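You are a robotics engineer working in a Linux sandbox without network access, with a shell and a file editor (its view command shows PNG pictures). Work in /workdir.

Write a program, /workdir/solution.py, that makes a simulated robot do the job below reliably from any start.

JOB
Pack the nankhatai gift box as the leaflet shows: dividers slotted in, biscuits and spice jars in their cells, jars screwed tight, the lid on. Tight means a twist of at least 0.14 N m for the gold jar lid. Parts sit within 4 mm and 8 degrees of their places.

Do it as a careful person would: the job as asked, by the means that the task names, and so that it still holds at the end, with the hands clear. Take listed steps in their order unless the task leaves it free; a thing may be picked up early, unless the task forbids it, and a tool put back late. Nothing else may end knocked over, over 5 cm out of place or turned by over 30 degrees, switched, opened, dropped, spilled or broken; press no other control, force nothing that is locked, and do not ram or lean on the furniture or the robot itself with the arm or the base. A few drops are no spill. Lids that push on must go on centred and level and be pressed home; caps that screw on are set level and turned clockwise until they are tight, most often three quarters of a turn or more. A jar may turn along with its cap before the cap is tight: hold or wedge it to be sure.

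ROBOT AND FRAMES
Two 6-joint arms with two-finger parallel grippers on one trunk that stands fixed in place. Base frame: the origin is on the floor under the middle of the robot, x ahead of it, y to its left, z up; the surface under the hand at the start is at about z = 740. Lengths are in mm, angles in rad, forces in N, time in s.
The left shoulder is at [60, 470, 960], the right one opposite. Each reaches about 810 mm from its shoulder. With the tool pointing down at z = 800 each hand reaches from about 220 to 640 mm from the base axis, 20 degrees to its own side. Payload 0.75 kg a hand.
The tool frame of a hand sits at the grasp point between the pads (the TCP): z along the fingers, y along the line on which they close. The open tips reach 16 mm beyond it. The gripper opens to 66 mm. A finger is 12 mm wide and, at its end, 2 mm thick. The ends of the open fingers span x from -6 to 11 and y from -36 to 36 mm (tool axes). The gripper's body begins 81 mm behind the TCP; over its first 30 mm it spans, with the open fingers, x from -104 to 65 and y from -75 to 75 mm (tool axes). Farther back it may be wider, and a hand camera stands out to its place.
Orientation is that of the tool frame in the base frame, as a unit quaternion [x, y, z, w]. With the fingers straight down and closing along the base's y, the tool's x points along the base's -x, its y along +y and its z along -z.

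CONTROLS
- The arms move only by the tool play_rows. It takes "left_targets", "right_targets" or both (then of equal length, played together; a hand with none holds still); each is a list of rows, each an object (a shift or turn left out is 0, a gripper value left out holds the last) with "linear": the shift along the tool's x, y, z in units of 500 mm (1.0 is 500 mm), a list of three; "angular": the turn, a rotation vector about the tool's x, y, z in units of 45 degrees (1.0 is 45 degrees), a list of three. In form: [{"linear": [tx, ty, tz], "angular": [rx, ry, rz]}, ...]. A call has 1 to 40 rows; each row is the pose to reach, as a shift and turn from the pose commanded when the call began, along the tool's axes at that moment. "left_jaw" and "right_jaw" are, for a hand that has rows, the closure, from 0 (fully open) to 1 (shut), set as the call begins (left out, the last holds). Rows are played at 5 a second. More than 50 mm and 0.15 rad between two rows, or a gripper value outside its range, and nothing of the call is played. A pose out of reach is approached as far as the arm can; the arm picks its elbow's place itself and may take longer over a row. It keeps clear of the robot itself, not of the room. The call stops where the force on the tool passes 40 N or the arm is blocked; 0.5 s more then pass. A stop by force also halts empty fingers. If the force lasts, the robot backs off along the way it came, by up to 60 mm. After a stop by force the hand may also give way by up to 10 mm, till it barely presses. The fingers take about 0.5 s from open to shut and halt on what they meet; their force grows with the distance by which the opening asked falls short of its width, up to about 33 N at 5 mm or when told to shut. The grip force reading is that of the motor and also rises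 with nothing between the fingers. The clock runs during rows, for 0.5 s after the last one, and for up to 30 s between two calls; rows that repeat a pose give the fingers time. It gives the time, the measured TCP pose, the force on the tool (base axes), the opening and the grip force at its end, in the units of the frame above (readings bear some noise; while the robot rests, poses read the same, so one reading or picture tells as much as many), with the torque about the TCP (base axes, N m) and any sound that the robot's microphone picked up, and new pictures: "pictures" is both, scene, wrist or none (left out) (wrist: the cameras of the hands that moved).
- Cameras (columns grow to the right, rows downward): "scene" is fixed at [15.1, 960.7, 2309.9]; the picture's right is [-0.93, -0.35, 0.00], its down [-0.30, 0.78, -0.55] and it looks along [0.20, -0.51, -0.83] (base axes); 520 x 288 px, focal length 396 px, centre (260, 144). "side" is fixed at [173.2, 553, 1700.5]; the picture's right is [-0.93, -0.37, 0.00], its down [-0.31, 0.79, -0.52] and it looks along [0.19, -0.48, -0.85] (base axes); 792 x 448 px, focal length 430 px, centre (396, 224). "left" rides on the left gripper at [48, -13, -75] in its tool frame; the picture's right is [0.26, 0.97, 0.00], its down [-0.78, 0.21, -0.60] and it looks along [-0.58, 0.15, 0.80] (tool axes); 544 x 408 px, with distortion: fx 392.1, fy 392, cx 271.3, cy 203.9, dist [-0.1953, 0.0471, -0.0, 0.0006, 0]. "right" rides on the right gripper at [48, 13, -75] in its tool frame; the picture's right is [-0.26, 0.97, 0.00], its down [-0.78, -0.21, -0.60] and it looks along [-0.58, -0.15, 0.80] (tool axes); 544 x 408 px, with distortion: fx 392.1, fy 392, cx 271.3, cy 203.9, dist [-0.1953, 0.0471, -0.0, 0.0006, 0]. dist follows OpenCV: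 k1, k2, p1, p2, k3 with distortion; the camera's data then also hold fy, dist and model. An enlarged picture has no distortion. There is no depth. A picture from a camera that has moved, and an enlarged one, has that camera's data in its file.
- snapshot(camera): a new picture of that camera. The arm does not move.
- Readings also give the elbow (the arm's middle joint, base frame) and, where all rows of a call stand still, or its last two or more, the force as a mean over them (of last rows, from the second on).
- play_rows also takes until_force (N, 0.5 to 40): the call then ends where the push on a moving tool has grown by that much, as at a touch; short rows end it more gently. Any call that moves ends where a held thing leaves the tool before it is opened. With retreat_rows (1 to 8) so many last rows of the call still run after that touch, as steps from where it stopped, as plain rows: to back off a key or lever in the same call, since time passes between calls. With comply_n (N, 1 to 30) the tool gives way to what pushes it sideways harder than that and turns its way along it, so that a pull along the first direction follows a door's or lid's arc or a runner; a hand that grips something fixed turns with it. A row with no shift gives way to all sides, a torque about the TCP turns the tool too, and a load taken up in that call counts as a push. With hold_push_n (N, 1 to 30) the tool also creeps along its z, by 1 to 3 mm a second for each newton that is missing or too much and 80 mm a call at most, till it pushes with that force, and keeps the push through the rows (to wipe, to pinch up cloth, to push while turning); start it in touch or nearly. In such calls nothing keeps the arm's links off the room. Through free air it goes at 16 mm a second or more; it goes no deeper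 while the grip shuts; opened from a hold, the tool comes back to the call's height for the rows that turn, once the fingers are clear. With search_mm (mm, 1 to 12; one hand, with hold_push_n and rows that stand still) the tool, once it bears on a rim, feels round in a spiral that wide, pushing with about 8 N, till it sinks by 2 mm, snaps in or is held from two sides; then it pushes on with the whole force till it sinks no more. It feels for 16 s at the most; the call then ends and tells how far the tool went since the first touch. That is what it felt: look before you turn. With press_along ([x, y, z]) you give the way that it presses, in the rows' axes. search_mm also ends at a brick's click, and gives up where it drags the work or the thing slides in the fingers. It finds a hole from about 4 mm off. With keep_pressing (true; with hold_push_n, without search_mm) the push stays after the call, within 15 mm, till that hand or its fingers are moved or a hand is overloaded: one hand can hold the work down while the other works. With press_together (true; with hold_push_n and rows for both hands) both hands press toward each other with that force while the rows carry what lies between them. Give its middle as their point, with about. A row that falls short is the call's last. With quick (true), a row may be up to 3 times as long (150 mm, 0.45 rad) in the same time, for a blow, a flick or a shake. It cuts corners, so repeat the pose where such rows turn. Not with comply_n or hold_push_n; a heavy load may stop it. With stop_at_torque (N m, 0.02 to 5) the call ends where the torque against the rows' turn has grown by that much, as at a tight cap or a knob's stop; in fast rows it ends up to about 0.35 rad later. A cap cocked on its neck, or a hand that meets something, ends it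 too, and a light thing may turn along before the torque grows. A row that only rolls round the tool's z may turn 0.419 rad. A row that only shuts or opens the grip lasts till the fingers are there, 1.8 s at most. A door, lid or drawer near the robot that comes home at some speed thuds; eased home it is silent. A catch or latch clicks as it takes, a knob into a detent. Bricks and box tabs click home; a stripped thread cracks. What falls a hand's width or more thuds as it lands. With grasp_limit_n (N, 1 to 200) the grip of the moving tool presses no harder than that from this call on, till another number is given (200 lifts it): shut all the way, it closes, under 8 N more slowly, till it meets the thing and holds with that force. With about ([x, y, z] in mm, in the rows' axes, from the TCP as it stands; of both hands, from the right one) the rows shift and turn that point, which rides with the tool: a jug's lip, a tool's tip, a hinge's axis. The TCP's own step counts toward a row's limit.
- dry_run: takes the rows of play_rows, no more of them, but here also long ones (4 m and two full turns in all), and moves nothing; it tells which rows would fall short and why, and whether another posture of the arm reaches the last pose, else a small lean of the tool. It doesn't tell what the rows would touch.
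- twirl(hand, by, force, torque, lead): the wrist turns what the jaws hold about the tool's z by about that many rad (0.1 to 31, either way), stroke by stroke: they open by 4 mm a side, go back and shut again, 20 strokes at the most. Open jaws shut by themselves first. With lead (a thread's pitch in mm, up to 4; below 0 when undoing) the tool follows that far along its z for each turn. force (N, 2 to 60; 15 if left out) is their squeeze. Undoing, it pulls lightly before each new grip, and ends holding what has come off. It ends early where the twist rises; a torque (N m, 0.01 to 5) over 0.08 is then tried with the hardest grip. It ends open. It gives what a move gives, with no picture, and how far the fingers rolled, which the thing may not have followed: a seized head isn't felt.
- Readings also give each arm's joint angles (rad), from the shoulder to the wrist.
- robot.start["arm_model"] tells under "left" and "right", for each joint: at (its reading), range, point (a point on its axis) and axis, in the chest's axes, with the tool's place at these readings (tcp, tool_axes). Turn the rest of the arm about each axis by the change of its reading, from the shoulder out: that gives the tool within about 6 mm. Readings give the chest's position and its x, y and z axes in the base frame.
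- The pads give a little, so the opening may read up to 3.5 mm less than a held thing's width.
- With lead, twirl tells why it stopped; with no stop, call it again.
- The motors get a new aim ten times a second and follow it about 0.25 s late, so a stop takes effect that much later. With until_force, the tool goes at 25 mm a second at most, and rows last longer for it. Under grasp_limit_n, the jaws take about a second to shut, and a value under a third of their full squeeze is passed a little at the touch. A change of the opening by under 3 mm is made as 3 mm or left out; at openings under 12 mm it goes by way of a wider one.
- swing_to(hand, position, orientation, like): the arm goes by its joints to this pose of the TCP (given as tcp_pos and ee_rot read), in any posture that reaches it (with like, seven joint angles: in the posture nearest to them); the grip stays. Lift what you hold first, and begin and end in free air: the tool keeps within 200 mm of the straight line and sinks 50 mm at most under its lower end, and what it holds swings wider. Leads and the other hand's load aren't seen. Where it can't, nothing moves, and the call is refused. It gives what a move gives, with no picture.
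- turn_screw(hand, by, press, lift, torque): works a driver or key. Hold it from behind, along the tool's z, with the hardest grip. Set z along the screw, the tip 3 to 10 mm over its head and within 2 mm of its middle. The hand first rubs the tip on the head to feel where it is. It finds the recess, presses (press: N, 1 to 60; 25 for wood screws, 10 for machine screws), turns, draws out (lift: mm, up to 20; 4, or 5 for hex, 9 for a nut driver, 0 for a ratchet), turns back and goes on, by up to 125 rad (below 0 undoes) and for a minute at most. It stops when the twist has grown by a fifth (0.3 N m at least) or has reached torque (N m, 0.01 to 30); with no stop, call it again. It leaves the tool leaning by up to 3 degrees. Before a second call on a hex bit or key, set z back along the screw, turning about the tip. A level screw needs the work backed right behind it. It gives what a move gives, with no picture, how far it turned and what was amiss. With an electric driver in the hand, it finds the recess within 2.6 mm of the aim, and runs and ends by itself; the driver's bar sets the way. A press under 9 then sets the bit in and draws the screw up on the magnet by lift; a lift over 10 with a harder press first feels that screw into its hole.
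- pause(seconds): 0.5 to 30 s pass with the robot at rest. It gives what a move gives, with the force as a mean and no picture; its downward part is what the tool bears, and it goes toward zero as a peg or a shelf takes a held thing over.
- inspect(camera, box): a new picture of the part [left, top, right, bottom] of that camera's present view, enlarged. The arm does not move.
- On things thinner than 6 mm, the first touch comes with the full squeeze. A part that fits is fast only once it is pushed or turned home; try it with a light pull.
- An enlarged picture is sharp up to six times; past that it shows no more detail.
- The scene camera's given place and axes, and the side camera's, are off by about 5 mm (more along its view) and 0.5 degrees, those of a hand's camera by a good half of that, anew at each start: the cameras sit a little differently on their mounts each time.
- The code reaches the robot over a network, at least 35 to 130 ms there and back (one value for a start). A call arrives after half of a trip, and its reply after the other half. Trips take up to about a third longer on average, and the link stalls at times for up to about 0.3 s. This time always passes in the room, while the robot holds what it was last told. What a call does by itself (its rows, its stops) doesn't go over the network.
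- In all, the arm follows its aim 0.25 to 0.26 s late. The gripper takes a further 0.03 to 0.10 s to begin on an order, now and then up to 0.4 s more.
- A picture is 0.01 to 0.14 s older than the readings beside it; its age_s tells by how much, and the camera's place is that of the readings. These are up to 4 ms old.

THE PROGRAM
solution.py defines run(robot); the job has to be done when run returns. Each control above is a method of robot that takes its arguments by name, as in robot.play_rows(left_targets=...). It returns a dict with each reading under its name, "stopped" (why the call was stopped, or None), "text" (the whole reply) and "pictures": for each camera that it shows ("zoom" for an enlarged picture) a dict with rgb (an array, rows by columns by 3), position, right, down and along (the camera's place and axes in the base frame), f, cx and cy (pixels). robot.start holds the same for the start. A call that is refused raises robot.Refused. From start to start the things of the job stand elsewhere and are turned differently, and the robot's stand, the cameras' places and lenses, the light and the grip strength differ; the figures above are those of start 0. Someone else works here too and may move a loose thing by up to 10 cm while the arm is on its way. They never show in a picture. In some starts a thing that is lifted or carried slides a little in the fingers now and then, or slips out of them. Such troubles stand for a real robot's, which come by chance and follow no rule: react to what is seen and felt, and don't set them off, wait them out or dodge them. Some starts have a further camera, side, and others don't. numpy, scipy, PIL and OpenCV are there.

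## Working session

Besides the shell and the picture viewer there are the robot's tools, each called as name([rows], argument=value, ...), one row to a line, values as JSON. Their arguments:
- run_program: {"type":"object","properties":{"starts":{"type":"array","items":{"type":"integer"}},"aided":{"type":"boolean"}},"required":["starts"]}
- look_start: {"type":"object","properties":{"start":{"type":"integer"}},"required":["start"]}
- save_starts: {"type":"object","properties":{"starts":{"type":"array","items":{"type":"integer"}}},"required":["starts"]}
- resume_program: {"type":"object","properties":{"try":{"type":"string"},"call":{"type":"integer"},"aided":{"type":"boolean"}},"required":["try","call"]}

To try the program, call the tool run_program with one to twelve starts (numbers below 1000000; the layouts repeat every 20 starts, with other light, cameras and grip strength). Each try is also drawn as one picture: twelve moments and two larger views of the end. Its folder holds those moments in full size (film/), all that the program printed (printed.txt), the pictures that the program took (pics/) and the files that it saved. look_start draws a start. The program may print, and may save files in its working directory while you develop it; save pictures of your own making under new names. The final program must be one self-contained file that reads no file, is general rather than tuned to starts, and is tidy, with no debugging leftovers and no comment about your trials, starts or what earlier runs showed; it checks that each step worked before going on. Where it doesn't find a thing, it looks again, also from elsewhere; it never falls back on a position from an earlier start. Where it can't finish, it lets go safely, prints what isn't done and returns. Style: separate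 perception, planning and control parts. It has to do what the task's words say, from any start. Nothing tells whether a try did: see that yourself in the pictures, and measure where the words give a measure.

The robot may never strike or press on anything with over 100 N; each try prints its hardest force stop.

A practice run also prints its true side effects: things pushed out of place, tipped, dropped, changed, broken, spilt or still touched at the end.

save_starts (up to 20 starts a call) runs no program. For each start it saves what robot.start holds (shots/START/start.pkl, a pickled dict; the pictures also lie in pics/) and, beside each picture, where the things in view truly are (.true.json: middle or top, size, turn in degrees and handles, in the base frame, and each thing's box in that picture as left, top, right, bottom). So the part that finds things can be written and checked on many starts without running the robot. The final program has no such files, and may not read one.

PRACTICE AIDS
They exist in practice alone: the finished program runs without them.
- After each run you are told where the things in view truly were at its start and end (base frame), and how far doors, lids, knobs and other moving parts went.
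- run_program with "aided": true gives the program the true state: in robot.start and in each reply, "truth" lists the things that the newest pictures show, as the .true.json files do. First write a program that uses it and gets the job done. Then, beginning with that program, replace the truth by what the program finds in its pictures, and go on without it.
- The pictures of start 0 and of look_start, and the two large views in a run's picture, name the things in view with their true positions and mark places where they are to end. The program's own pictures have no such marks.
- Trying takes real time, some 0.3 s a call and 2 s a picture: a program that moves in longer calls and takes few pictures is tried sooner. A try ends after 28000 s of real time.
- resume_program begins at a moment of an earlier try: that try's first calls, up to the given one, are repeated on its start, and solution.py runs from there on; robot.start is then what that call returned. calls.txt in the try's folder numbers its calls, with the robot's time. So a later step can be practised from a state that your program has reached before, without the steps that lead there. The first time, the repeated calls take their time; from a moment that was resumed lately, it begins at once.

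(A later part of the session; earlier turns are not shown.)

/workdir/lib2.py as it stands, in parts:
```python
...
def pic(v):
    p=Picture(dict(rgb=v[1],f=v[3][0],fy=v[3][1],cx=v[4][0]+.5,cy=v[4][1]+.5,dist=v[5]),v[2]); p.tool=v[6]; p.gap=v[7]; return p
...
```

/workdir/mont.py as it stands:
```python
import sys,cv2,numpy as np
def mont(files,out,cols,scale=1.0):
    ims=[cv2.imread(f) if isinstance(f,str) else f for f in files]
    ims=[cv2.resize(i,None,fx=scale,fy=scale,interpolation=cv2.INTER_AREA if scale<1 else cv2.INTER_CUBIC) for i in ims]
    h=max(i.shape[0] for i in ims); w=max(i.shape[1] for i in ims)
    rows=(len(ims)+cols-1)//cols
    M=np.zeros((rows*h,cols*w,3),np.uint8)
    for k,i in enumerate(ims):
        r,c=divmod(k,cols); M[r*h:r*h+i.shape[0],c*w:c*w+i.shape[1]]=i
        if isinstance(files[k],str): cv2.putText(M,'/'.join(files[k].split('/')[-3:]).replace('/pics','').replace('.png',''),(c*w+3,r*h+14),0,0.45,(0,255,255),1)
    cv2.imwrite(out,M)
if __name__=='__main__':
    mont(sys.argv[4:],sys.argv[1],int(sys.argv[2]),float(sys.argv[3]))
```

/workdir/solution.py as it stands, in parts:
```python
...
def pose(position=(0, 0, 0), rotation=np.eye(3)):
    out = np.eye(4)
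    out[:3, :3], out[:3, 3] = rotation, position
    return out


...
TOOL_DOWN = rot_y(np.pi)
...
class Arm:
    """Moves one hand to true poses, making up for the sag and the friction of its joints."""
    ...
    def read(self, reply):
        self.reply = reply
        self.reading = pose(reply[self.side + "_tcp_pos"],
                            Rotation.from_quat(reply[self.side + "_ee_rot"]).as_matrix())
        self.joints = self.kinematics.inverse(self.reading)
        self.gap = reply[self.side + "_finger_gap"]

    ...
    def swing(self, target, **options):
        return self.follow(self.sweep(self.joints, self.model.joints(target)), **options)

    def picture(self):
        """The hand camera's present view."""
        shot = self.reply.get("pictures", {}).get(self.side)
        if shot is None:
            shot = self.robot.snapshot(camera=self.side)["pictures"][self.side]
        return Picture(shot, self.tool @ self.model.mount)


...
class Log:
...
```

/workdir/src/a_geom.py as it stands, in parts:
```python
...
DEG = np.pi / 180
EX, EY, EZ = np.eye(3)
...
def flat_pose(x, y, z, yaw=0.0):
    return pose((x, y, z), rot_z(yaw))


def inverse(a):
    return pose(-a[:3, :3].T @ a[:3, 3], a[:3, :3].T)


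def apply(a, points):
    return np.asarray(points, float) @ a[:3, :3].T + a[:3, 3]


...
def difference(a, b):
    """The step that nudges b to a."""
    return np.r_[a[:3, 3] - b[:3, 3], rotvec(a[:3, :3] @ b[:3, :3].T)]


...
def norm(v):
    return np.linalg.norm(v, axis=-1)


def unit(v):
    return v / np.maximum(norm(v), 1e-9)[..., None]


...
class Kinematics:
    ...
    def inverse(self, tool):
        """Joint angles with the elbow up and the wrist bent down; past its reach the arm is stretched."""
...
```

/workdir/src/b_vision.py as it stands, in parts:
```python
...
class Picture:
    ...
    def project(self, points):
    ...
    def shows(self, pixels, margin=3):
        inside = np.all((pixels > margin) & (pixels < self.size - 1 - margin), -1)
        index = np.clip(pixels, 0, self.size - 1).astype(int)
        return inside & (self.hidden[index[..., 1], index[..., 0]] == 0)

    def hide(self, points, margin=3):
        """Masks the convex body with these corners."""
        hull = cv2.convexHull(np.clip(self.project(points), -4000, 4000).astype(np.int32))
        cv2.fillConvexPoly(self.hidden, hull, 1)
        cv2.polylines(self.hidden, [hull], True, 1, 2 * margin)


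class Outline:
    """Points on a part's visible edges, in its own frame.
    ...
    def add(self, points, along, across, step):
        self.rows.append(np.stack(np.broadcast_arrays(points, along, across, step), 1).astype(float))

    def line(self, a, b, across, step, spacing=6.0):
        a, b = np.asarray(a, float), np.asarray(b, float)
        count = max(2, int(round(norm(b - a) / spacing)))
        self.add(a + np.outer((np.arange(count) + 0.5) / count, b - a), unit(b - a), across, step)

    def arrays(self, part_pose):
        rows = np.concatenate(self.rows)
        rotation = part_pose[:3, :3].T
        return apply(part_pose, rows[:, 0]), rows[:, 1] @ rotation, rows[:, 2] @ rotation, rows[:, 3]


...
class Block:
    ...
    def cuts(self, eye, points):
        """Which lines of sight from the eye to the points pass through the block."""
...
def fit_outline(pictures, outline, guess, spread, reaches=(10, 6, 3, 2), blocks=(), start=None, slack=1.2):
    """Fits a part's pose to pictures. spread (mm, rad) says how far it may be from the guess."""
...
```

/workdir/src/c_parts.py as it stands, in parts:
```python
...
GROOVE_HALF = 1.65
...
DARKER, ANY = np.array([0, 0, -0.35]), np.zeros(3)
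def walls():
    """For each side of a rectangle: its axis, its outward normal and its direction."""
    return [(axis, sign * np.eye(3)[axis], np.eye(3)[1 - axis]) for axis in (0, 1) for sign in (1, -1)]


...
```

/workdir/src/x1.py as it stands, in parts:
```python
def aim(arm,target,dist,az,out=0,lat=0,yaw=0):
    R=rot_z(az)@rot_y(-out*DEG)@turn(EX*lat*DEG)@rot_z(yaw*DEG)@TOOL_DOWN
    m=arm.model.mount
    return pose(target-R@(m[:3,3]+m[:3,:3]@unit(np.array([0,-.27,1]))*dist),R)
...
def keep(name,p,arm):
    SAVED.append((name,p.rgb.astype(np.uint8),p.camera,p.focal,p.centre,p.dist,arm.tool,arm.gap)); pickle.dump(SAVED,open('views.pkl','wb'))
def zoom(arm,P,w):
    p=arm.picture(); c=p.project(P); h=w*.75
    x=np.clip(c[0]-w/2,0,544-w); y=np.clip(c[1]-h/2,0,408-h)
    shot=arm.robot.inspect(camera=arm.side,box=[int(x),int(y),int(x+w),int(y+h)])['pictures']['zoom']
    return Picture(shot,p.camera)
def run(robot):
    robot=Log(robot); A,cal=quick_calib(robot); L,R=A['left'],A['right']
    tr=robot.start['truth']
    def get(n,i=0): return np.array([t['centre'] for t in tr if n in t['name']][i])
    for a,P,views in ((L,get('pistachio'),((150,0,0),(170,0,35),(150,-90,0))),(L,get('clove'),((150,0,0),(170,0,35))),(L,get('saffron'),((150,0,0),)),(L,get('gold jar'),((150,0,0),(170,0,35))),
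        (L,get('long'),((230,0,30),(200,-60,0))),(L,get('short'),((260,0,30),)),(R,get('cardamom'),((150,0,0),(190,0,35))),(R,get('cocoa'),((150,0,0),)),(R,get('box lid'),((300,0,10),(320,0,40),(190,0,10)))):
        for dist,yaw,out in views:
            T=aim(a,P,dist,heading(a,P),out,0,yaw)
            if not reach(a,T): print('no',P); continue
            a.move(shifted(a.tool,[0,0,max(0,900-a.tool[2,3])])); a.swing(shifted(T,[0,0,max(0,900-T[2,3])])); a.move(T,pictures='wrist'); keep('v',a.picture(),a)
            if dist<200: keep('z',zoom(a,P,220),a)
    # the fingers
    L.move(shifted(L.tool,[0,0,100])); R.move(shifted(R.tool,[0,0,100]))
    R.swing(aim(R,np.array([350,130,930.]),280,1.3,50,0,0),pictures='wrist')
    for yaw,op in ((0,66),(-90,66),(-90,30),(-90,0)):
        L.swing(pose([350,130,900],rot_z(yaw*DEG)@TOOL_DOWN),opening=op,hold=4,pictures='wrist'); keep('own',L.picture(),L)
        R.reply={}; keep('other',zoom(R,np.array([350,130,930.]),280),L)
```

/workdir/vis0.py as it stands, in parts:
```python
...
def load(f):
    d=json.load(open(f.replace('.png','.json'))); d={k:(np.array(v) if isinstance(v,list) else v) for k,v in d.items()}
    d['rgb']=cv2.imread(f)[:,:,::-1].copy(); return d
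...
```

View /workdir/v/m1.png

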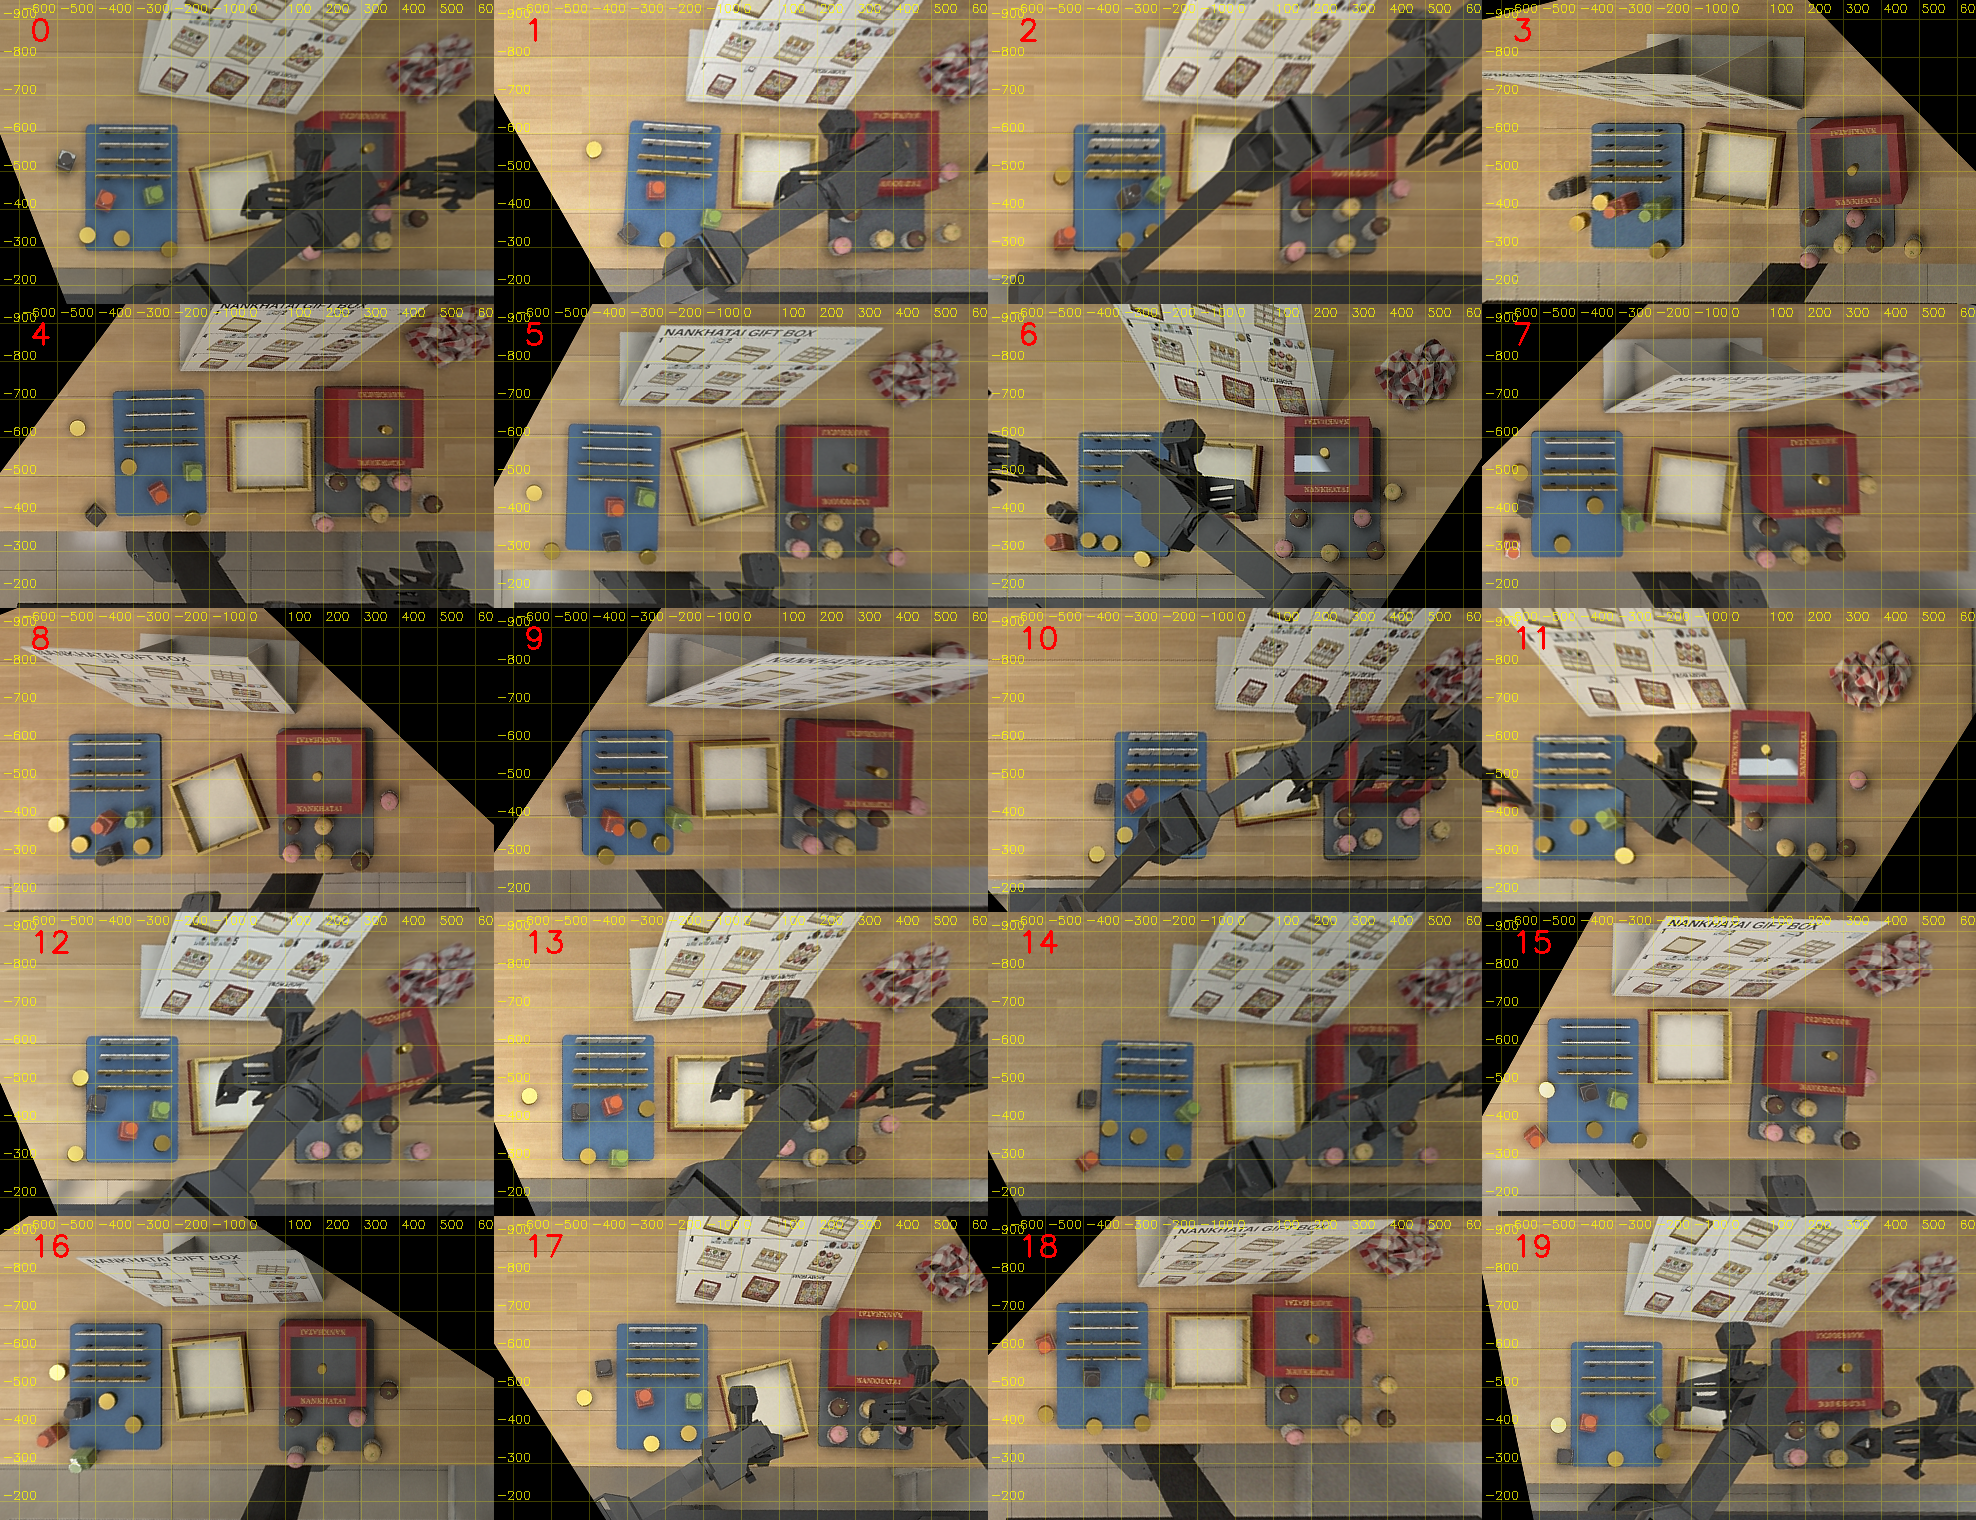

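```bash
cd /workdir && cat > build.sh <<'E'
#!/bin/bash
cd /workdir/src; out=""; for n in "$@"; do out="$out $n.py"; done; cat $out > ../solution.py; python3 -m pyflakes ../solution.py 2>/dev/null | head; python3 -m py_compile ../solution.py
E
chmod +x build.sh
python3 - <<'E'
s=open('/workdir/src/x1.py').read()
i=s.index('def run(robot)')
open('/workdir/src/x0.py','w').write(s[:i])
E
cat > src/x2.py <<'E'
def run(robot):
    robot=Log(robot); A={s:Arm(robot,s) for s in ('left','right')}
    d=min([t['centre'] for t in robot.start['truth'] if 'long div' in t['name']])
    P=np.array([d[0]+225,d[1]-300+70,860.])
    A['right'].swing(pose([300,-450,1000],TOOL_DOWN))
    a=A['left']; T=aim(a,P,400,0,30)
    a.swing(T,pictures='wrist'); p=a.picture()
    cv2.imwrite('leaf0.png',p.rgb[::-1,::-1,::-1].astype(np.uint8)); keep('v',p,a)
    z=zoom(a,P+[-15,-100,-30],260); cv2.imwrite('leaf1.png',z.rgb[::-1,::-1,::-1].astype(np.uint8))
    z=zoom(a,P+[0,110,0],220); cv2.imwrite('leaf2.png',z.rgb[::-1,::-1,::-1].astype(np.uint8))
E
./build.sh a_geom b_vision c_parts e_calib g_arm dev x0 x2
```

```text
(no output)
```

run_program(starts=[1,4,7,11,16,23], aided=true)

```text
start 1: the program ran to its end; ended at 4 s after 4 calls; force stops 0; side effects: none; picture: runs/009_start1/film.png
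truly, at the start (base frame, mm): gift box middle [498.0, -83.0, 753.0], turned -93.0 degrees; long divider middle [490.0, 185.0, 758.0], turned -94.0 degrees; long divider middle [530.0, 182.0, 758.0], turned -94.0 degrees; short divider middle [570.0, 180.0, 758.0], turned -94.0 degrees; short divider middle [610.0, 177.0, 758.0], turned -94.0 degrees; square saffron jar middle [443.0, 233.0, 770.0], turned -1.0 degrees; square pistachio jar middle [371.0, 91.0, 770.0], turned 80.0 degrees; square clove jar middle [333.0, 306.0, 770.0], turned -135.0 degrees; cardamom biscuit case middle [335.0, -536.0, 756.0], turned -153.0 degrees; rose biscuit case middle [300.0, -246.0, 764.0], turned -34.0 degrees; cocoa biscuit case middle [317.0, -437.0, 764.0], turned -90.0 degrees; cocoa biscuit case middle [387.0, -273.0, 764.0], turned -90.0 degrees; rose biscuit case middle [494.0, -531.0, 756.0], turned -166.0 degrees; cardamom biscuit case middle [317.0, -355.0, 764.0], turned -90.0 degrees; gift box lid middle [532.0, -355.0, 786.0], turned -90.0 degrees; gold jar lid middle [558.0, 393.0, 746.0], turned -176.0 degrees
truly, at the end (base frame, mm): gift box middle [498.0, -83.0, 753.0], turned -93.0 degrees; long divider middle [490.0, 185.0, 758.0], turned -94.0 degrees; long divider middle [530.0, 182.0, 758.0], turned -94.0 degrees; short divider middle [570.0, 180.0, 758.0], turned -94.0 degrees; short divider middle [610.0, 177.0, 758.0], turned -94.0 degrees; square saffron jar middle [443.0, 233.0, 770.0], turned -1.0 degrees; square pistachio jar middle [371.0, 91.0, 770.0], turned 80.0 degrees; square clove jar middle [333.0, 306.0, 770.0], turned -135.0 degrees; cardamom biscuit case middle [335.0, -536.0, 756.0], turned -153.0 degrees; rose biscuit case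 middle [300.0, -246.0, 764.0], turned -34.0 degrees; cocoa biscuit case middle [317.0, -437.0, 764.0], turned -90.0 degrees; cocoa biscuit case middle [387.0, -273.0, 764.0], turned -90.0 degrees; rose biscuit case middle [494.0, -531.0, 756.0], turned -166.0 degrees; cardamom biscuit case middle [317.0, -355.0, 764.0], turned -90.0 degrees; gift box lid middle [532.0, -355.0, 786.0], turned -90.0 degrees; gold jar lid middle [558.0, 393.0, 746.0], turned -176.0 degrees

start 4: the program ran to its end; ended at 6 s after 4 calls; force stops 0; side effects: none; picture: runs/009_start4/film.png
truly, at the start (base frame, mm): gift box middle [554.0, -53.0, 753.0], turned -89.0 degrees; long divider middle [582.0, 232.0, 758.0], turned -89.0 degrees; long divider middle [622.0, 233.0, 758.0], turned -89.0 degrees; short divider middle [662.0, 234.0, 758.0], turned -89.0 degrees; short divider middle [702.0, 235.0, 758.0], turned -89.0 degrees; square saffron jar middle [458.0, 238.0, 770.0], turned 120.0 degrees; square pistachio jar middle [514.0, 150.0, 770.0], turned -89.0 degrees; square clove jar middle [398.0, 401.0, 762.0], turned -41.0 degrees; cardamom biscuit case middle [487.0, -305.0, 764.0], turned -90.0 degrees; rose biscuit case middle [378.0, -190.0, 762.0], turned 125.0 degrees; cocoa biscuit case middle [426.0, -474.0, 756.0], turned 139.0 degrees; cocoa biscuit case middle [487.0, -223.0, 764.0], turned -90.0 degrees; rose biscuit case middle [487.0, -387.0, 764.0], turned -90.0 degrees; cardamom biscuit case middle [405.0, -327.0, 764.0], turned 114.0 degrees; gift box lid middle [632.0, -305.0, 786.0], turned -90.0 degrees; gold jar lid middle [622.0, 449.0, 746.0], turned -18.0 degrees
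truly, at the end (base frame, mm): gift box middle [554.0, -53.0, 753.0], turned -89.0 degrees; long divider middle [582.0, 232.0, 758.0], turned -89.0 degrees; long divider middle [622.0, 233.0, 758.0], turned -89.0 degrees; short divider middle [662.0, 234.0, 758.0], turned -89.0 degrees; short divider middle [702.0, 235.0, 758.0], turned -89.0 degrees; square saffron jar middle [458.0, 238.0, 770.0], turned 120.0 degrees; square pistachio jar middle [514.0, 150.0, 770.0], turned -89.0 degrees; square clove jar middle [398.0, 401.0, 762.0], turned -41.0 degrees; cardamom biscuit case middle [487.0, -305.0, 764.0], turned -90.0 degrees; rose biscuit case middle [378.0, -190.0, 762.0], turned 125.0 degrees; cocoa biscuit case middle [426.0, -474.0, 756.0], turned 139.0 degrees; cocoa biscuit case middle [487.0, -223.0, 764.0], turned -90.0 degrees; rose biscuit case middle [487.0, -387.0, 764.0], turned -90.0 degrees; cardamom biscuit case middle [405.0, -327.0, 764.0], turned 114.0 degrees; gift box lid middle [632.0, -305.0, 786.0], turned -90.0 degrees; gold jar lid middle [622.0, 449.0, 746.0], turned -18.0 degrees

start 7: the program ran to its end; ended at 6 s after 4 calls; force stops 0; side effects: none; picture: runs/009_start7/film.png
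truly, at the start (base frame, mm): gift box middle [467.0, 108.0, 753.0], turned -97.0 degrees; long divider middle [480.0, 400.0, 758.0], turned -90.0 degrees; long divider middle [520.0, 400.0, 758.0], turned -90.0 degrees; short divider middle [560.0, 400.0, 758.0], turned -90.0 degrees; short divider middle [600.0, 400.0, 758.0], turned -90.0 degrees; square saffron jar middle [332.0, 574.0, 762.0], turned -2.0 degrees; square pistachio jar middle [401.0, 265.0, 767.0], turned 2.0 degrees; square clove jar middle [435.0, 541.0, 766.0], turned 172.0 degrees; cardamom biscuit case middle [315.0, -157.0, 764.0], turned 178.0 degrees; rose biscuit case middle [306.0, -71.0, 764.0], turned -55.0 degrees; cocoa biscuit case middle [322.0, -247.0, 764.0], turned -87.0 degrees; cocoa biscuit case middle [385.0, -80.0, 764.0], turned -87.0 degrees; rose biscuit case middle [392.0, -244.0, 764.0], turned -87.0 degrees; cardamom biscuit case middle [488.0, -340.0, 756.0], turned -173.0 degrees; gift box lid middle [533.0, -155.0, 786.0], turned -87.0 degrees; gold jar lid middle [513.0, 551.0, 746.0], turned 103.0 degrees
truly, at the end (base frame, mm): gift box middle [467.0, 108.0, 753.0], turned -97.0 degrees; long divider middle [480.0, 400.0, 758.0], turned -90.0 degrees; long divider middle [520.0, 400.0, 758.0], turned -90.0 degrees; short divider middle [560.0, 400.0, 758.0], turned -90.0 degrees; short divider middle [600.0, 400.0, 758.0], turned -90.0 degrees; square saffron jar middle [332.0, 574.0, 762.0], turned -2.0 degrees; square pistachio jar middle [401.0, 265.0, 767.0], turned 2.0 degrees; square clove jar middle [435.0, 541.0, 766.0], turned 172.0 degrees; cardamom biscuit case middle [315.0, -157.0, 764.0], turned 178.0 degrees; rose biscuit case middle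 [306.0, -71.0, 764.0], turned -55.0 degrees; cocoa biscuit case middle [322.0, -247.0, 764.0], turned -87.0 degrees; cocoa biscuit case middle [385.0, -80.0, 764.0], turned -87.0 degrees; rose biscuit case middle [392.0, -244.0, 764.0], turned -87.0 degrees; cardamom biscuit case middle [488.0, -340.0, 756.0], turned -173.0 degrees; gift box lid middle [533.0, -155.0, 786.0], turned -87.0 degrees; gold jar lid middle [513.0, 551.0, 746.0], turned 103.0 degrees

start 11: the program ran to its end; ended at 6 s after 4 calls; force stops 0; side effects: none; picture: runs/009_start11/film.png
truly, at the start (base frame, mm): gift box middle [452.0, 110.0, 753.0], turned -11.0 degrees; long divider middle [480.0, 400.0, 758.0], turned -90.0 degrees; long divider middle [520.0, 400.0, 758.0], turned -90.0 degrees; short divider middle [560.0, 400.0, 758.0], turned -90.0 degrees; short divider middle [600.0, 400.0, 758.0], turned -90.0 degrees; square saffron jar middle [449.0, 578.0, 762.0], turned 173.0 degrees; square pistachio jar middle [391.0, 298.0, 770.0], turned 118.0 degrees; square clove jar middle [410.0, 480.0, 770.0], turned -90.0 degrees; cardamom biscuit case middle [307.0, -234.0, 764.0], turned 168.0 degrees; rose biscuit case middle [291.0, -70.0, 764.0], turned 125.0 degrees; cocoa biscuit case middle [318.0, -311.0, 756.0], turned 131.0 degrees; cocoa biscuit case middle [387.0, -73.0, 764.0], turned -90.0 degrees; rose biscuit case middle [496.0, -339.0, 756.0], turned -41.0 degrees; cardamom biscuit case middle [317.0, -155.0, 764.0], turned -90.0 degrees; gift box lid middle [545.0, -127.0, 786.0], turned 178.0 degrees; gold jar lid middle [330.0, 480.0, 754.0], turned 90.0 degrees
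truly, at the end (base frame, mm): gift box middle [452.0, 110.0, 753.0], turned -11.0 degrees; long divider middle [480.0, 400.0, 758.0], turned -90.0 degrees; long divider middle [520.0, 400.0, 758.0], turned -90.0 degrees; short divider middle [560.0, 400.0, 758.0], turned -90.0 degrees; short divider middle [600.0, 400.0, 758.0], turned -90.0 degrees; square saffron jar middle [449.0, 578.0, 762.0], turned 173.0 degrees; square pistachio jar middle [391.0, 298.0, 770.0], turned 118.0 degrees; square clove jar middle [410.0, 480.0, 770.0], turned -90.0 degrees; cardamom biscuit case middle [307.0, -234.0, 764.0], turned 168.0 degrees; rose biscuit case middle [291.0, -70.0, 764.0], turned 125.0 degrees; cocoa biscuit case middle [318.0, -311.0, 756.0], turned 131.0 degrees; cocoa biscuit case middle [387.0, -73.0, 764.0], turned -90.0 degrees; rose biscuit case middle [496.0, -339.0, 756.0], turned -41.0 degrees; cardamom biscuit case middle [317.0, -155.0, 764.0], turned -90.0 degrees; gift box lid middle [545.0, -127.0, 786.0], turned 178.0 degrees; gold jar lid middle [330.0, 480.0, 754.0], turned 90.0 degrees

start 16: the program ran to its end; ended at 6 s after 4 calls; force stops 0; side effects: none; picture: runs/009_start16/film.png
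truly, at the start (base frame, mm): gift box middle [533.0, 95.0, 753.0], turned 6.0 degrees; long divider middle [530.0, 350.0, 758.0], turned -90.0 degrees; long divider middle [570.0, 350.0, 758.0], turned -90.0 degrees; short divider middle [610.0, 350.0, 758.0], turned -90.0 degrees; short divider middle [650.0, 350.0, 758.0], turned -90.0 degrees; square saffron jar middle [385.0, 505.0, 762.0], turned 34.0 degrees; square pistachio jar middle [326.0, 418.0, 767.0], turned -91.0 degrees; square clove jar middle [460.0, 430.0, 770.0], turned -90.0 degrees; cardamom biscuit case middle [349.0, -325.0, 764.0], turned -159.0 degrees; rose biscuit case middle [331.0, -129.0, 763.0], turned 95.0 degrees; cocoa biscuit case middle [502.0, -368.0, 756.0], turned 107.0 degrees; cocoa biscuit case middle [437.0, -123.0, 764.0], turned -90.0 degrees; rose biscuit case middle [437.0, -287.0, 764.0], turned -90.0 degrees; cardamom biscuit case middle [367.0, -205.0, 764.0], turned -90.0 degrees; gift box lid middle [582.0, -205.0, 786.0], turned -90.0 degrees; gold jar lid middle [544.0, 499.0, 746.0], turned 60.0 degrees
truly, at the end (base frame, mm): gift box middle [533.0, 95.0, 753.0], turned 6.0 degrees; long divider middle [530.0, 350.0, 758.0], turned -90.0 degrees; long divider middle [570.0, 350.0, 758.0], turned -90.0 degrees; short divider middle [610.0, 350.0, 758.0], turned -90.0 degrees; short divider middle [650.0, 350.0, 758.0], turned -90.0 degrees; square saffron jar middle [385.0, 505.0, 762.0], turned 34.0 degrees; square pistachio jar middle [326.0, 418.0, 767.0], turned -91.0 degrees; square clove jar middle [460.0, 430.0, 770.0], turned -90.0 degrees; cardamom biscuit case middle [349.0, -325.0, 764.0], turned -159.0 degrees; rose biscuit case middle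 [331.0, -129.0, 763.0], turned 95.0 degrees; cocoa biscuit case middle [502.0, -368.0, 756.0], turned 107.0 degrees; cocoa biscuit case middle [437.0, -123.0, 764.0], turned -90.0 degrees; rose biscuit case middle [437.0, -287.0, 764.0], turned -90.0 degrees; cardamom biscuit case middle [367.0, -205.0, 764.0], turned -90.0 degrees; gift box lid middle [582.0, -205.0, 786.0], turned -90.0 degrees; gold jar lid middle [544.0, 499.0, 746.0], turned 60.0 degrees

start 23: the program ran to its end; ended at 6 s after 4 calls; force stops 0; side effects: none; picture: runs/009_start23/film.png
truly, at the start (base frame, mm): gift box middle [513.0, -26.0, 753.0], turned 83.0 degrees; long divider middle [480.0, 250.0, 758.0], turned -90.0 degrees; long divider middle [520.0, 250.0, 758.0], turned -90.0 degrees; short divider middle [560.0, 250.0, 758.0], turned -90.0 degrees; short divider middle [600.0, 250.0, 758.0], turned -90.0 degrees; square saffron jar middle [419.0, 258.0, 770.0], turned -73.0 degrees; square pistachio jar middle [410.0, 170.0, 770.0], turned -90.0 degrees; square clove jar middle [458.0, 409.0, 762.0], turned -81.0 degrees; cardamom biscuit case middle [305.0, -487.0, 756.0], turned 104.0 degrees; rose biscuit case middle [282.0, -222.0, 762.0], turned -97.0 degrees; cocoa biscuit case middle [326.0, -391.0, 764.0], turned -88.0 degrees; cocoa biscuit case middle [392.0, -225.0, 764.0], turned -88.0 degrees; rose biscuit case middle [391.0, -341.0, 764.0], turned 96.0 degrees; cardamom biscuit case middle [324.0, -309.0, 764.0], turned -88.0 degrees; gift box lid middle [542.0, -359.0, 786.0], turned -86.0 degrees; gold jar lid middle [359.0, 401.0, 746.0], turned 180.0 degrees
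truly, at the end (base frame, mm): gift box middle [513.0, -26.0, 753.0], turned 83.0 degrees; long divider middle [480.0, 250.0, 758.0], turned -90.0 degrees; long divider middle [520.0, 250.0, 758.0], turned -90.0 degrees; short divider middle [560.0, 250.0, 758.0], turned -90.0 degrees; short divider middle [600.0, 250.0, 758.0], turned -90.0 degrees; square saffron jar middle [419.0, 258.0, 770.0], turned -73.0 degrees; square pistachio jar middle [410.0, 170.0, 770.0], turned -90.0 degrees; square clove jar middle [458.0, 409.0, 762.0], turned -81.0 degrees; cardamom biscuit case middle [305.0, -487.0, 756.0], turned 104.0 degrees; rose biscuit case middle [282.0, -222.0, 762.0], turned -97.0 degrees; cocoa biscuit case middle [326.0, -391.0, 764.0], turned -88.0 degrees; cocoa biscuit case middle [392.0, -225.0, 764.0], turned -88.0 degrees; rose biscuit case middle [391.0, -341.0, 764.0], turned 96.0 degrees; cardamom biscuit case middle [324.0, -309.0, 764.0], turned -88.0 degrees; gift box lid middle [542.0, -359.0, 786.0], turned -86.0 degrees; gold jar lid middle [359.0, 401.0, 746.0], turned 180.0 degrees
```

```bash
cd /workdir && python3 mont.py v/m1.png 4 0.88 runs/009_start{1,4,7,11,16,23}/leaf1.png runs/009_start{1,4,7,11,16,23}/leaf2.png
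```

```text
(no output)
```

View /workdir/v/m1.png

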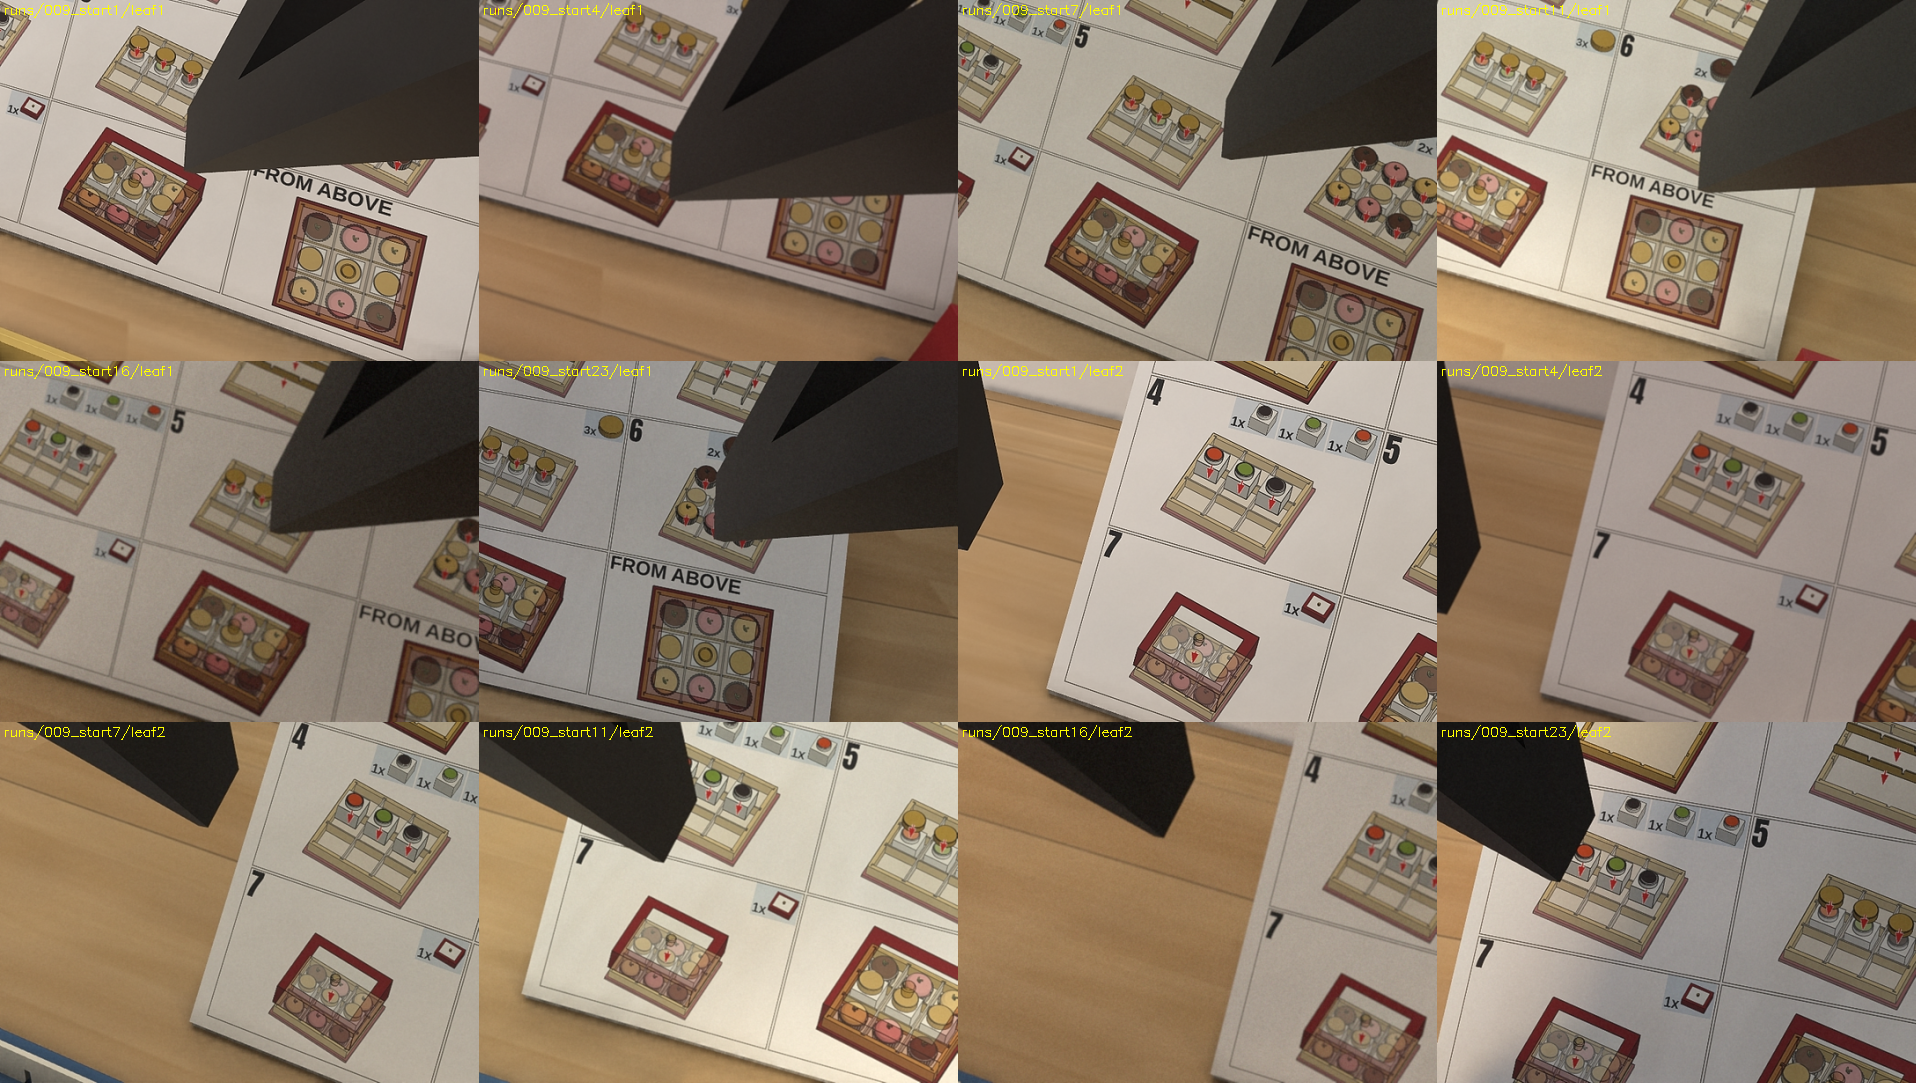

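look_start(start=3)

```text
t: 0.0
left_tcp_pos: [341.8, 84.9, 1007.4]
left_ee_rot: [0.003, 1.0, 0.008, -0.005]
left_ft_force: [0.4, 0.8, -0.3]
left_torque: [-0.05, -0.02, 0.02]
left_finger_gap: 66.0
left_grip_force: 0.1
left_joint angles: [0.939, 0.436, 0.0, 1.133, 0.0, 1.592, 0.934]
left_elbow: [167.1, 324.0, 1206.9]
right_tcp_pos: [379.2, -249.6, 1011.2]
right_ee_rot: [-0.002, 1.0, -0.004, -0.005]
right_ft_force: [0.4, -0.1, 0.6]
right_torque: [0.01, 0.02, 0.01]
right_finger_gap: 66.0
right_grip_force: 0.0
right_joint angles: [0.604, 0.113, 0.0, 1.592, 0.0, 1.45, 0.6]
right_elbow: [137.0, -417.1, 1251.1]
chest position: [0.1, 0.1, 960.0]
chest axes: [[1.0, 0.0, 0.0], [0.0, 1.0, 0.0], [0.0, 0.0, 1.0]]
pictures: runs/010_start3/pics/000_scene.png, runs/010_start3/pics/000_right.png, runs/010_start3/pics/000_left.png, runs/010_start3/pics/000_side.png
```

View /workdir/runs/010_start3/pics/000_side.png

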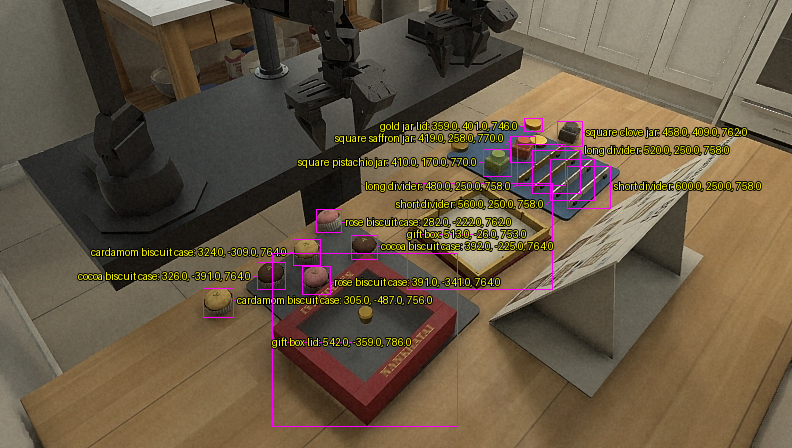

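```bash
cd /workdir && python3 - <<'E'
s=open('src/b_vision.py').read()
s=s.replace('''    def arrays(self, part_pose):''','''    def ring(self, radius, height, step, keep=None, count=48):
        """A level circle; keep picks its points by their outward normals."""
        angles = np.arange(count) * 2 * np.pi / count
        outward = np.stack([np.cos(angles), np.sin(angles), 0 * angles], 1)
        outward = outward if keep is None else outward[keep(outward)]
        self.add(radius * outward + height * EZ, np.cross(EZ, outward), outward, step)

    def arrays(self, part_pose):''')
open('src/b_vision.py','w').write(s)
E
cat >> src/c_parts.py <<'E'


DIVIDER_HALF, DIVIDER_TOP = 1.25, 21.0


def divider_outline(eye, length, notch_at, notches_up):
    out = Outline()
    side, end = np.sign(eye[1]) * EY, length / 2
    near, far, top = side * DIVIDER_HALF, -side * DIVIDER_HALF, DIVIDER_TOP * EZ
    for a, b in ((4 - end, -notch_at - 4), (4 - notch_at, notch_at - 4), (notch_at + 4, end - 4)):
        out.line(a * EX + far + top, b * EX + far + top, EZ - side, ANY)
        out.line(a * EX + near + top, b * EX + near + top, side - EZ, DARKER)
        out.line(a * EX + near, b * EX + near, side - EZ, ANY)
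    for sign in (-1, 1):
        base = sign * end * EX + (far if sign * eye[0] > end else near)
        out.line(base + 4 * EZ, base + 17 * EZ, sign * EX, ANY, 1.5)
        for lip in (-1, 1):
            base = (sign * notch_at + lip * GROOVE_HALF) * EX + near + (12 if notches_up else 4) * EZ
            out.line(base, base + 5 * EZ, -lip * EX, ANY, 1.5)
    return out


JAR_HALF, JAR_SHOULDER, JAR_TOP, JAR_DISC = 23.0, 30.0, 44.0, 14.5
FILL_HALF, FILL_TOP = 21.0, 28.0


def jar_outline(eye):
    out = Outline()
    out.ring(JAR_DISC, JAR_TOP, ANY)
    for axis, normal, along in walls():
        base = FILL_HALF * normal + FILL_TOP * EZ
        if eye @ normal < FILL_HALF:
            out.line(base - 16 * along, base + 16 * along, normal, ANY, 3)
    return out


CAP_RADIUS, CAP_TOP = 21.0, 12.0


def cap_outline(eye):
    out = Outline()
    out.ring(CAP_RADIUS - 1, CAP_TOP, ANY)
    return out


CASE_RADIUS, CASE_RIM, DOME = 24.0, 22.0, np.array([22.3, 22.3, 11.0])
DOME_MIDDLE = 20.0


def biscuit_outline(eye):
    out = Outline()
    sight = (eye - DOME_MIDDLE * EZ) / DOME
    axis, near = unit(sight), 1 / norm(sight)
    first = unit(np.cross(axis, EX + 0.1 * EY))
    angles = np.arange(48) * np.pi / 24
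    radial = np.outer(np.cos(angles), first) + np.outer(np.sin(angles), np.cross(axis, first))
    points = (near * axis + np.sqrt(1 - near ** 2) * radial) * DOME + DOME_MIDDLE * EZ
    out.add(points, unit(np.cross(axis, radial) * DOME), unit(radial / DOME), ANY)
    return out


LID_HALF, LID_WINDOW, LID_TOP = np.array([105.5, 98.0]), np.array([79.5, 72.0]), 55.0
KNOB_RADIUS, KNOB_TOP = 12.0, 76.0
REDDER = np.array([0.9, -0.1, 0])


def lid_outline(eye):
    out = Outline()
    for axis, normal, along in walls():
        def edge(offset, height, end, across, step):
            base = offset * normal + height * EZ
            out.line(base - end * along, base + end * along, across, step)

        outer, end = LID_HALF[axis], LID_HALF[1 - axis] - 4
        if eye @ normal > outer:
            edge(outer, 0, end, normal - EZ, -REDDER)
        else:
            edge(outer, LID_TOP, end, normal, -REDDER)
        if eye @ normal > outer + 25:
            edge(outer, LID_TOP, end, normal - EZ, DARKER)
        if eye @ normal > -LID_WINDOW[axis]:
            edge(LID_WINDOW[axis], LID_TOP, LID_WINDOW[1 - axis] - 4, normal, REDDER)
    out.ring(KNOB_RADIUS - 2, KNOB_TOP, ANY, count=24)
    return out


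def finger_corners(gap, sign):
    """Corners of one finger, a wedge that widens from its tip, in the tool frame."""
    levels = ((16, -3, 9, 2), (-50, -29, 29, 28), (-70, -22, 22, 24))
    return np.array([[x, sign * (gap / 2 + y), z] for z, back, front, thick in levels
                     for x in (back, front) for y in (0, thick)])
E
cat >> lib2.py <<'E'
def draw(p,outline,P,k=1,im=None,col=(0,255,255),reach=2,blocks=()):
    if im is None: im=cv2.resize(np.clip(p.rgb*min(3,200/np.percentile(p.rgb,98)),0,255)[:,:,::-1].astype(np.uint8),None,fx=k,fy=k,interpolation=cv2.INTER_CUBIC)
    pts,al,ac,st=outline(apply(inverse(P),p.camera[:3,3])).arrays(P)
    px=p.project(pts); ok=p.shows(px)
    for b in blocks: ok&=~b.cuts(p.camera[:3,3],pts)
    for q in px[ok]: cv2.circle(im,tuple(((q+.5)*k*16-8).astype(int)),14,col,-1,cv2.LINE_AA,4)
    return im
def fingers(p):
    for s in (-1,1): p.hide(apply(p.tool,finger_corners(p.gap,s)))
    return p
E
cat > t10.py <<'E'
from lib2 import *
from functools import partial
V=[fingers(pic(v)) for v in pickle.load(open('runs/008_start0/views.pkl','rb'))]
ims=[]
for i in (23,27,29,19):
    p=V[i]; im=np.clip(p.rgb*2,0,255)[:,:,::-1].astype(np.uint8).copy()
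    c,_=cv2.findContours(p.hidden,0,1); cv2.drawContours(im,c,-1,(0,255,255),1); ims.append(im)
def go(views,ol,G,sp=(4,4,2,.03,.03,.1),re=(16,10,6,3,2)):
    f=fit_outline([V[i] for i in views],ol,G,sp,re); d=difference(f.pose,G); print(views,f.matched,f.seen,d[:3],d[3:]/DEG)
    for i in views[:2]: ims.append(draw(V[i],ol,f.pose))
go([1,3],jar_outline,flat_pose(429,249,748,-77*DEG)); go([5],jar_outline,flat_pose(518,474,740,68*DEG)); go([7],jar_outline,flat_pose(415,373,748,-23*DEG))
go([9],cap_outline,flat_pose(328,417,748)); go([14,16],biscuit_outline,flat_pose(315,-338,748)); go([18],biscuit_outline,flat_pose(375,-438,740))
go([10,11],partial(divider_outline,length=192,notch_at=31.25,notches_up=True),flat_pose(520,300,748,-90*DEG),re=(6,4,3,2))
go([19,20,21],lid_outline,flat_pose(532,-255,748,-90*DEG))
mont(ims,'v/m1.png',4,.9)
E
python3 t10.py
```

```text
[1, 3] 98 140 [-0.1   1.9   0.41] [ 0.74 -0.61 -0.45]
[5] 58 70 [-1.69  0.72  0.98] [-0.76  0.76  0.1 ]
[7] 57 70 [-0.72  0.45  0.66] [-1.12  0.32 -0.23]
[9] 46 48 [-0.28  1.62  0.7 ] [-0.04 -0.1   0.  ]
[14, 16] 46 96 [0.8  0.94 2.5 ] [ 1.44 -4.27  0.33]
[18] 43 48 [ 1.56  1.21 -0.9 ] [-0.95 -2.95  0.24]
[10, 11] 181 196 [-0.52  1.42  0.23] [-0.13 -0.18 -0.08]
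[19, 20, 21] 415 454 [-2.12  1.32  0.83] [0.04 0.17 0.05]
```

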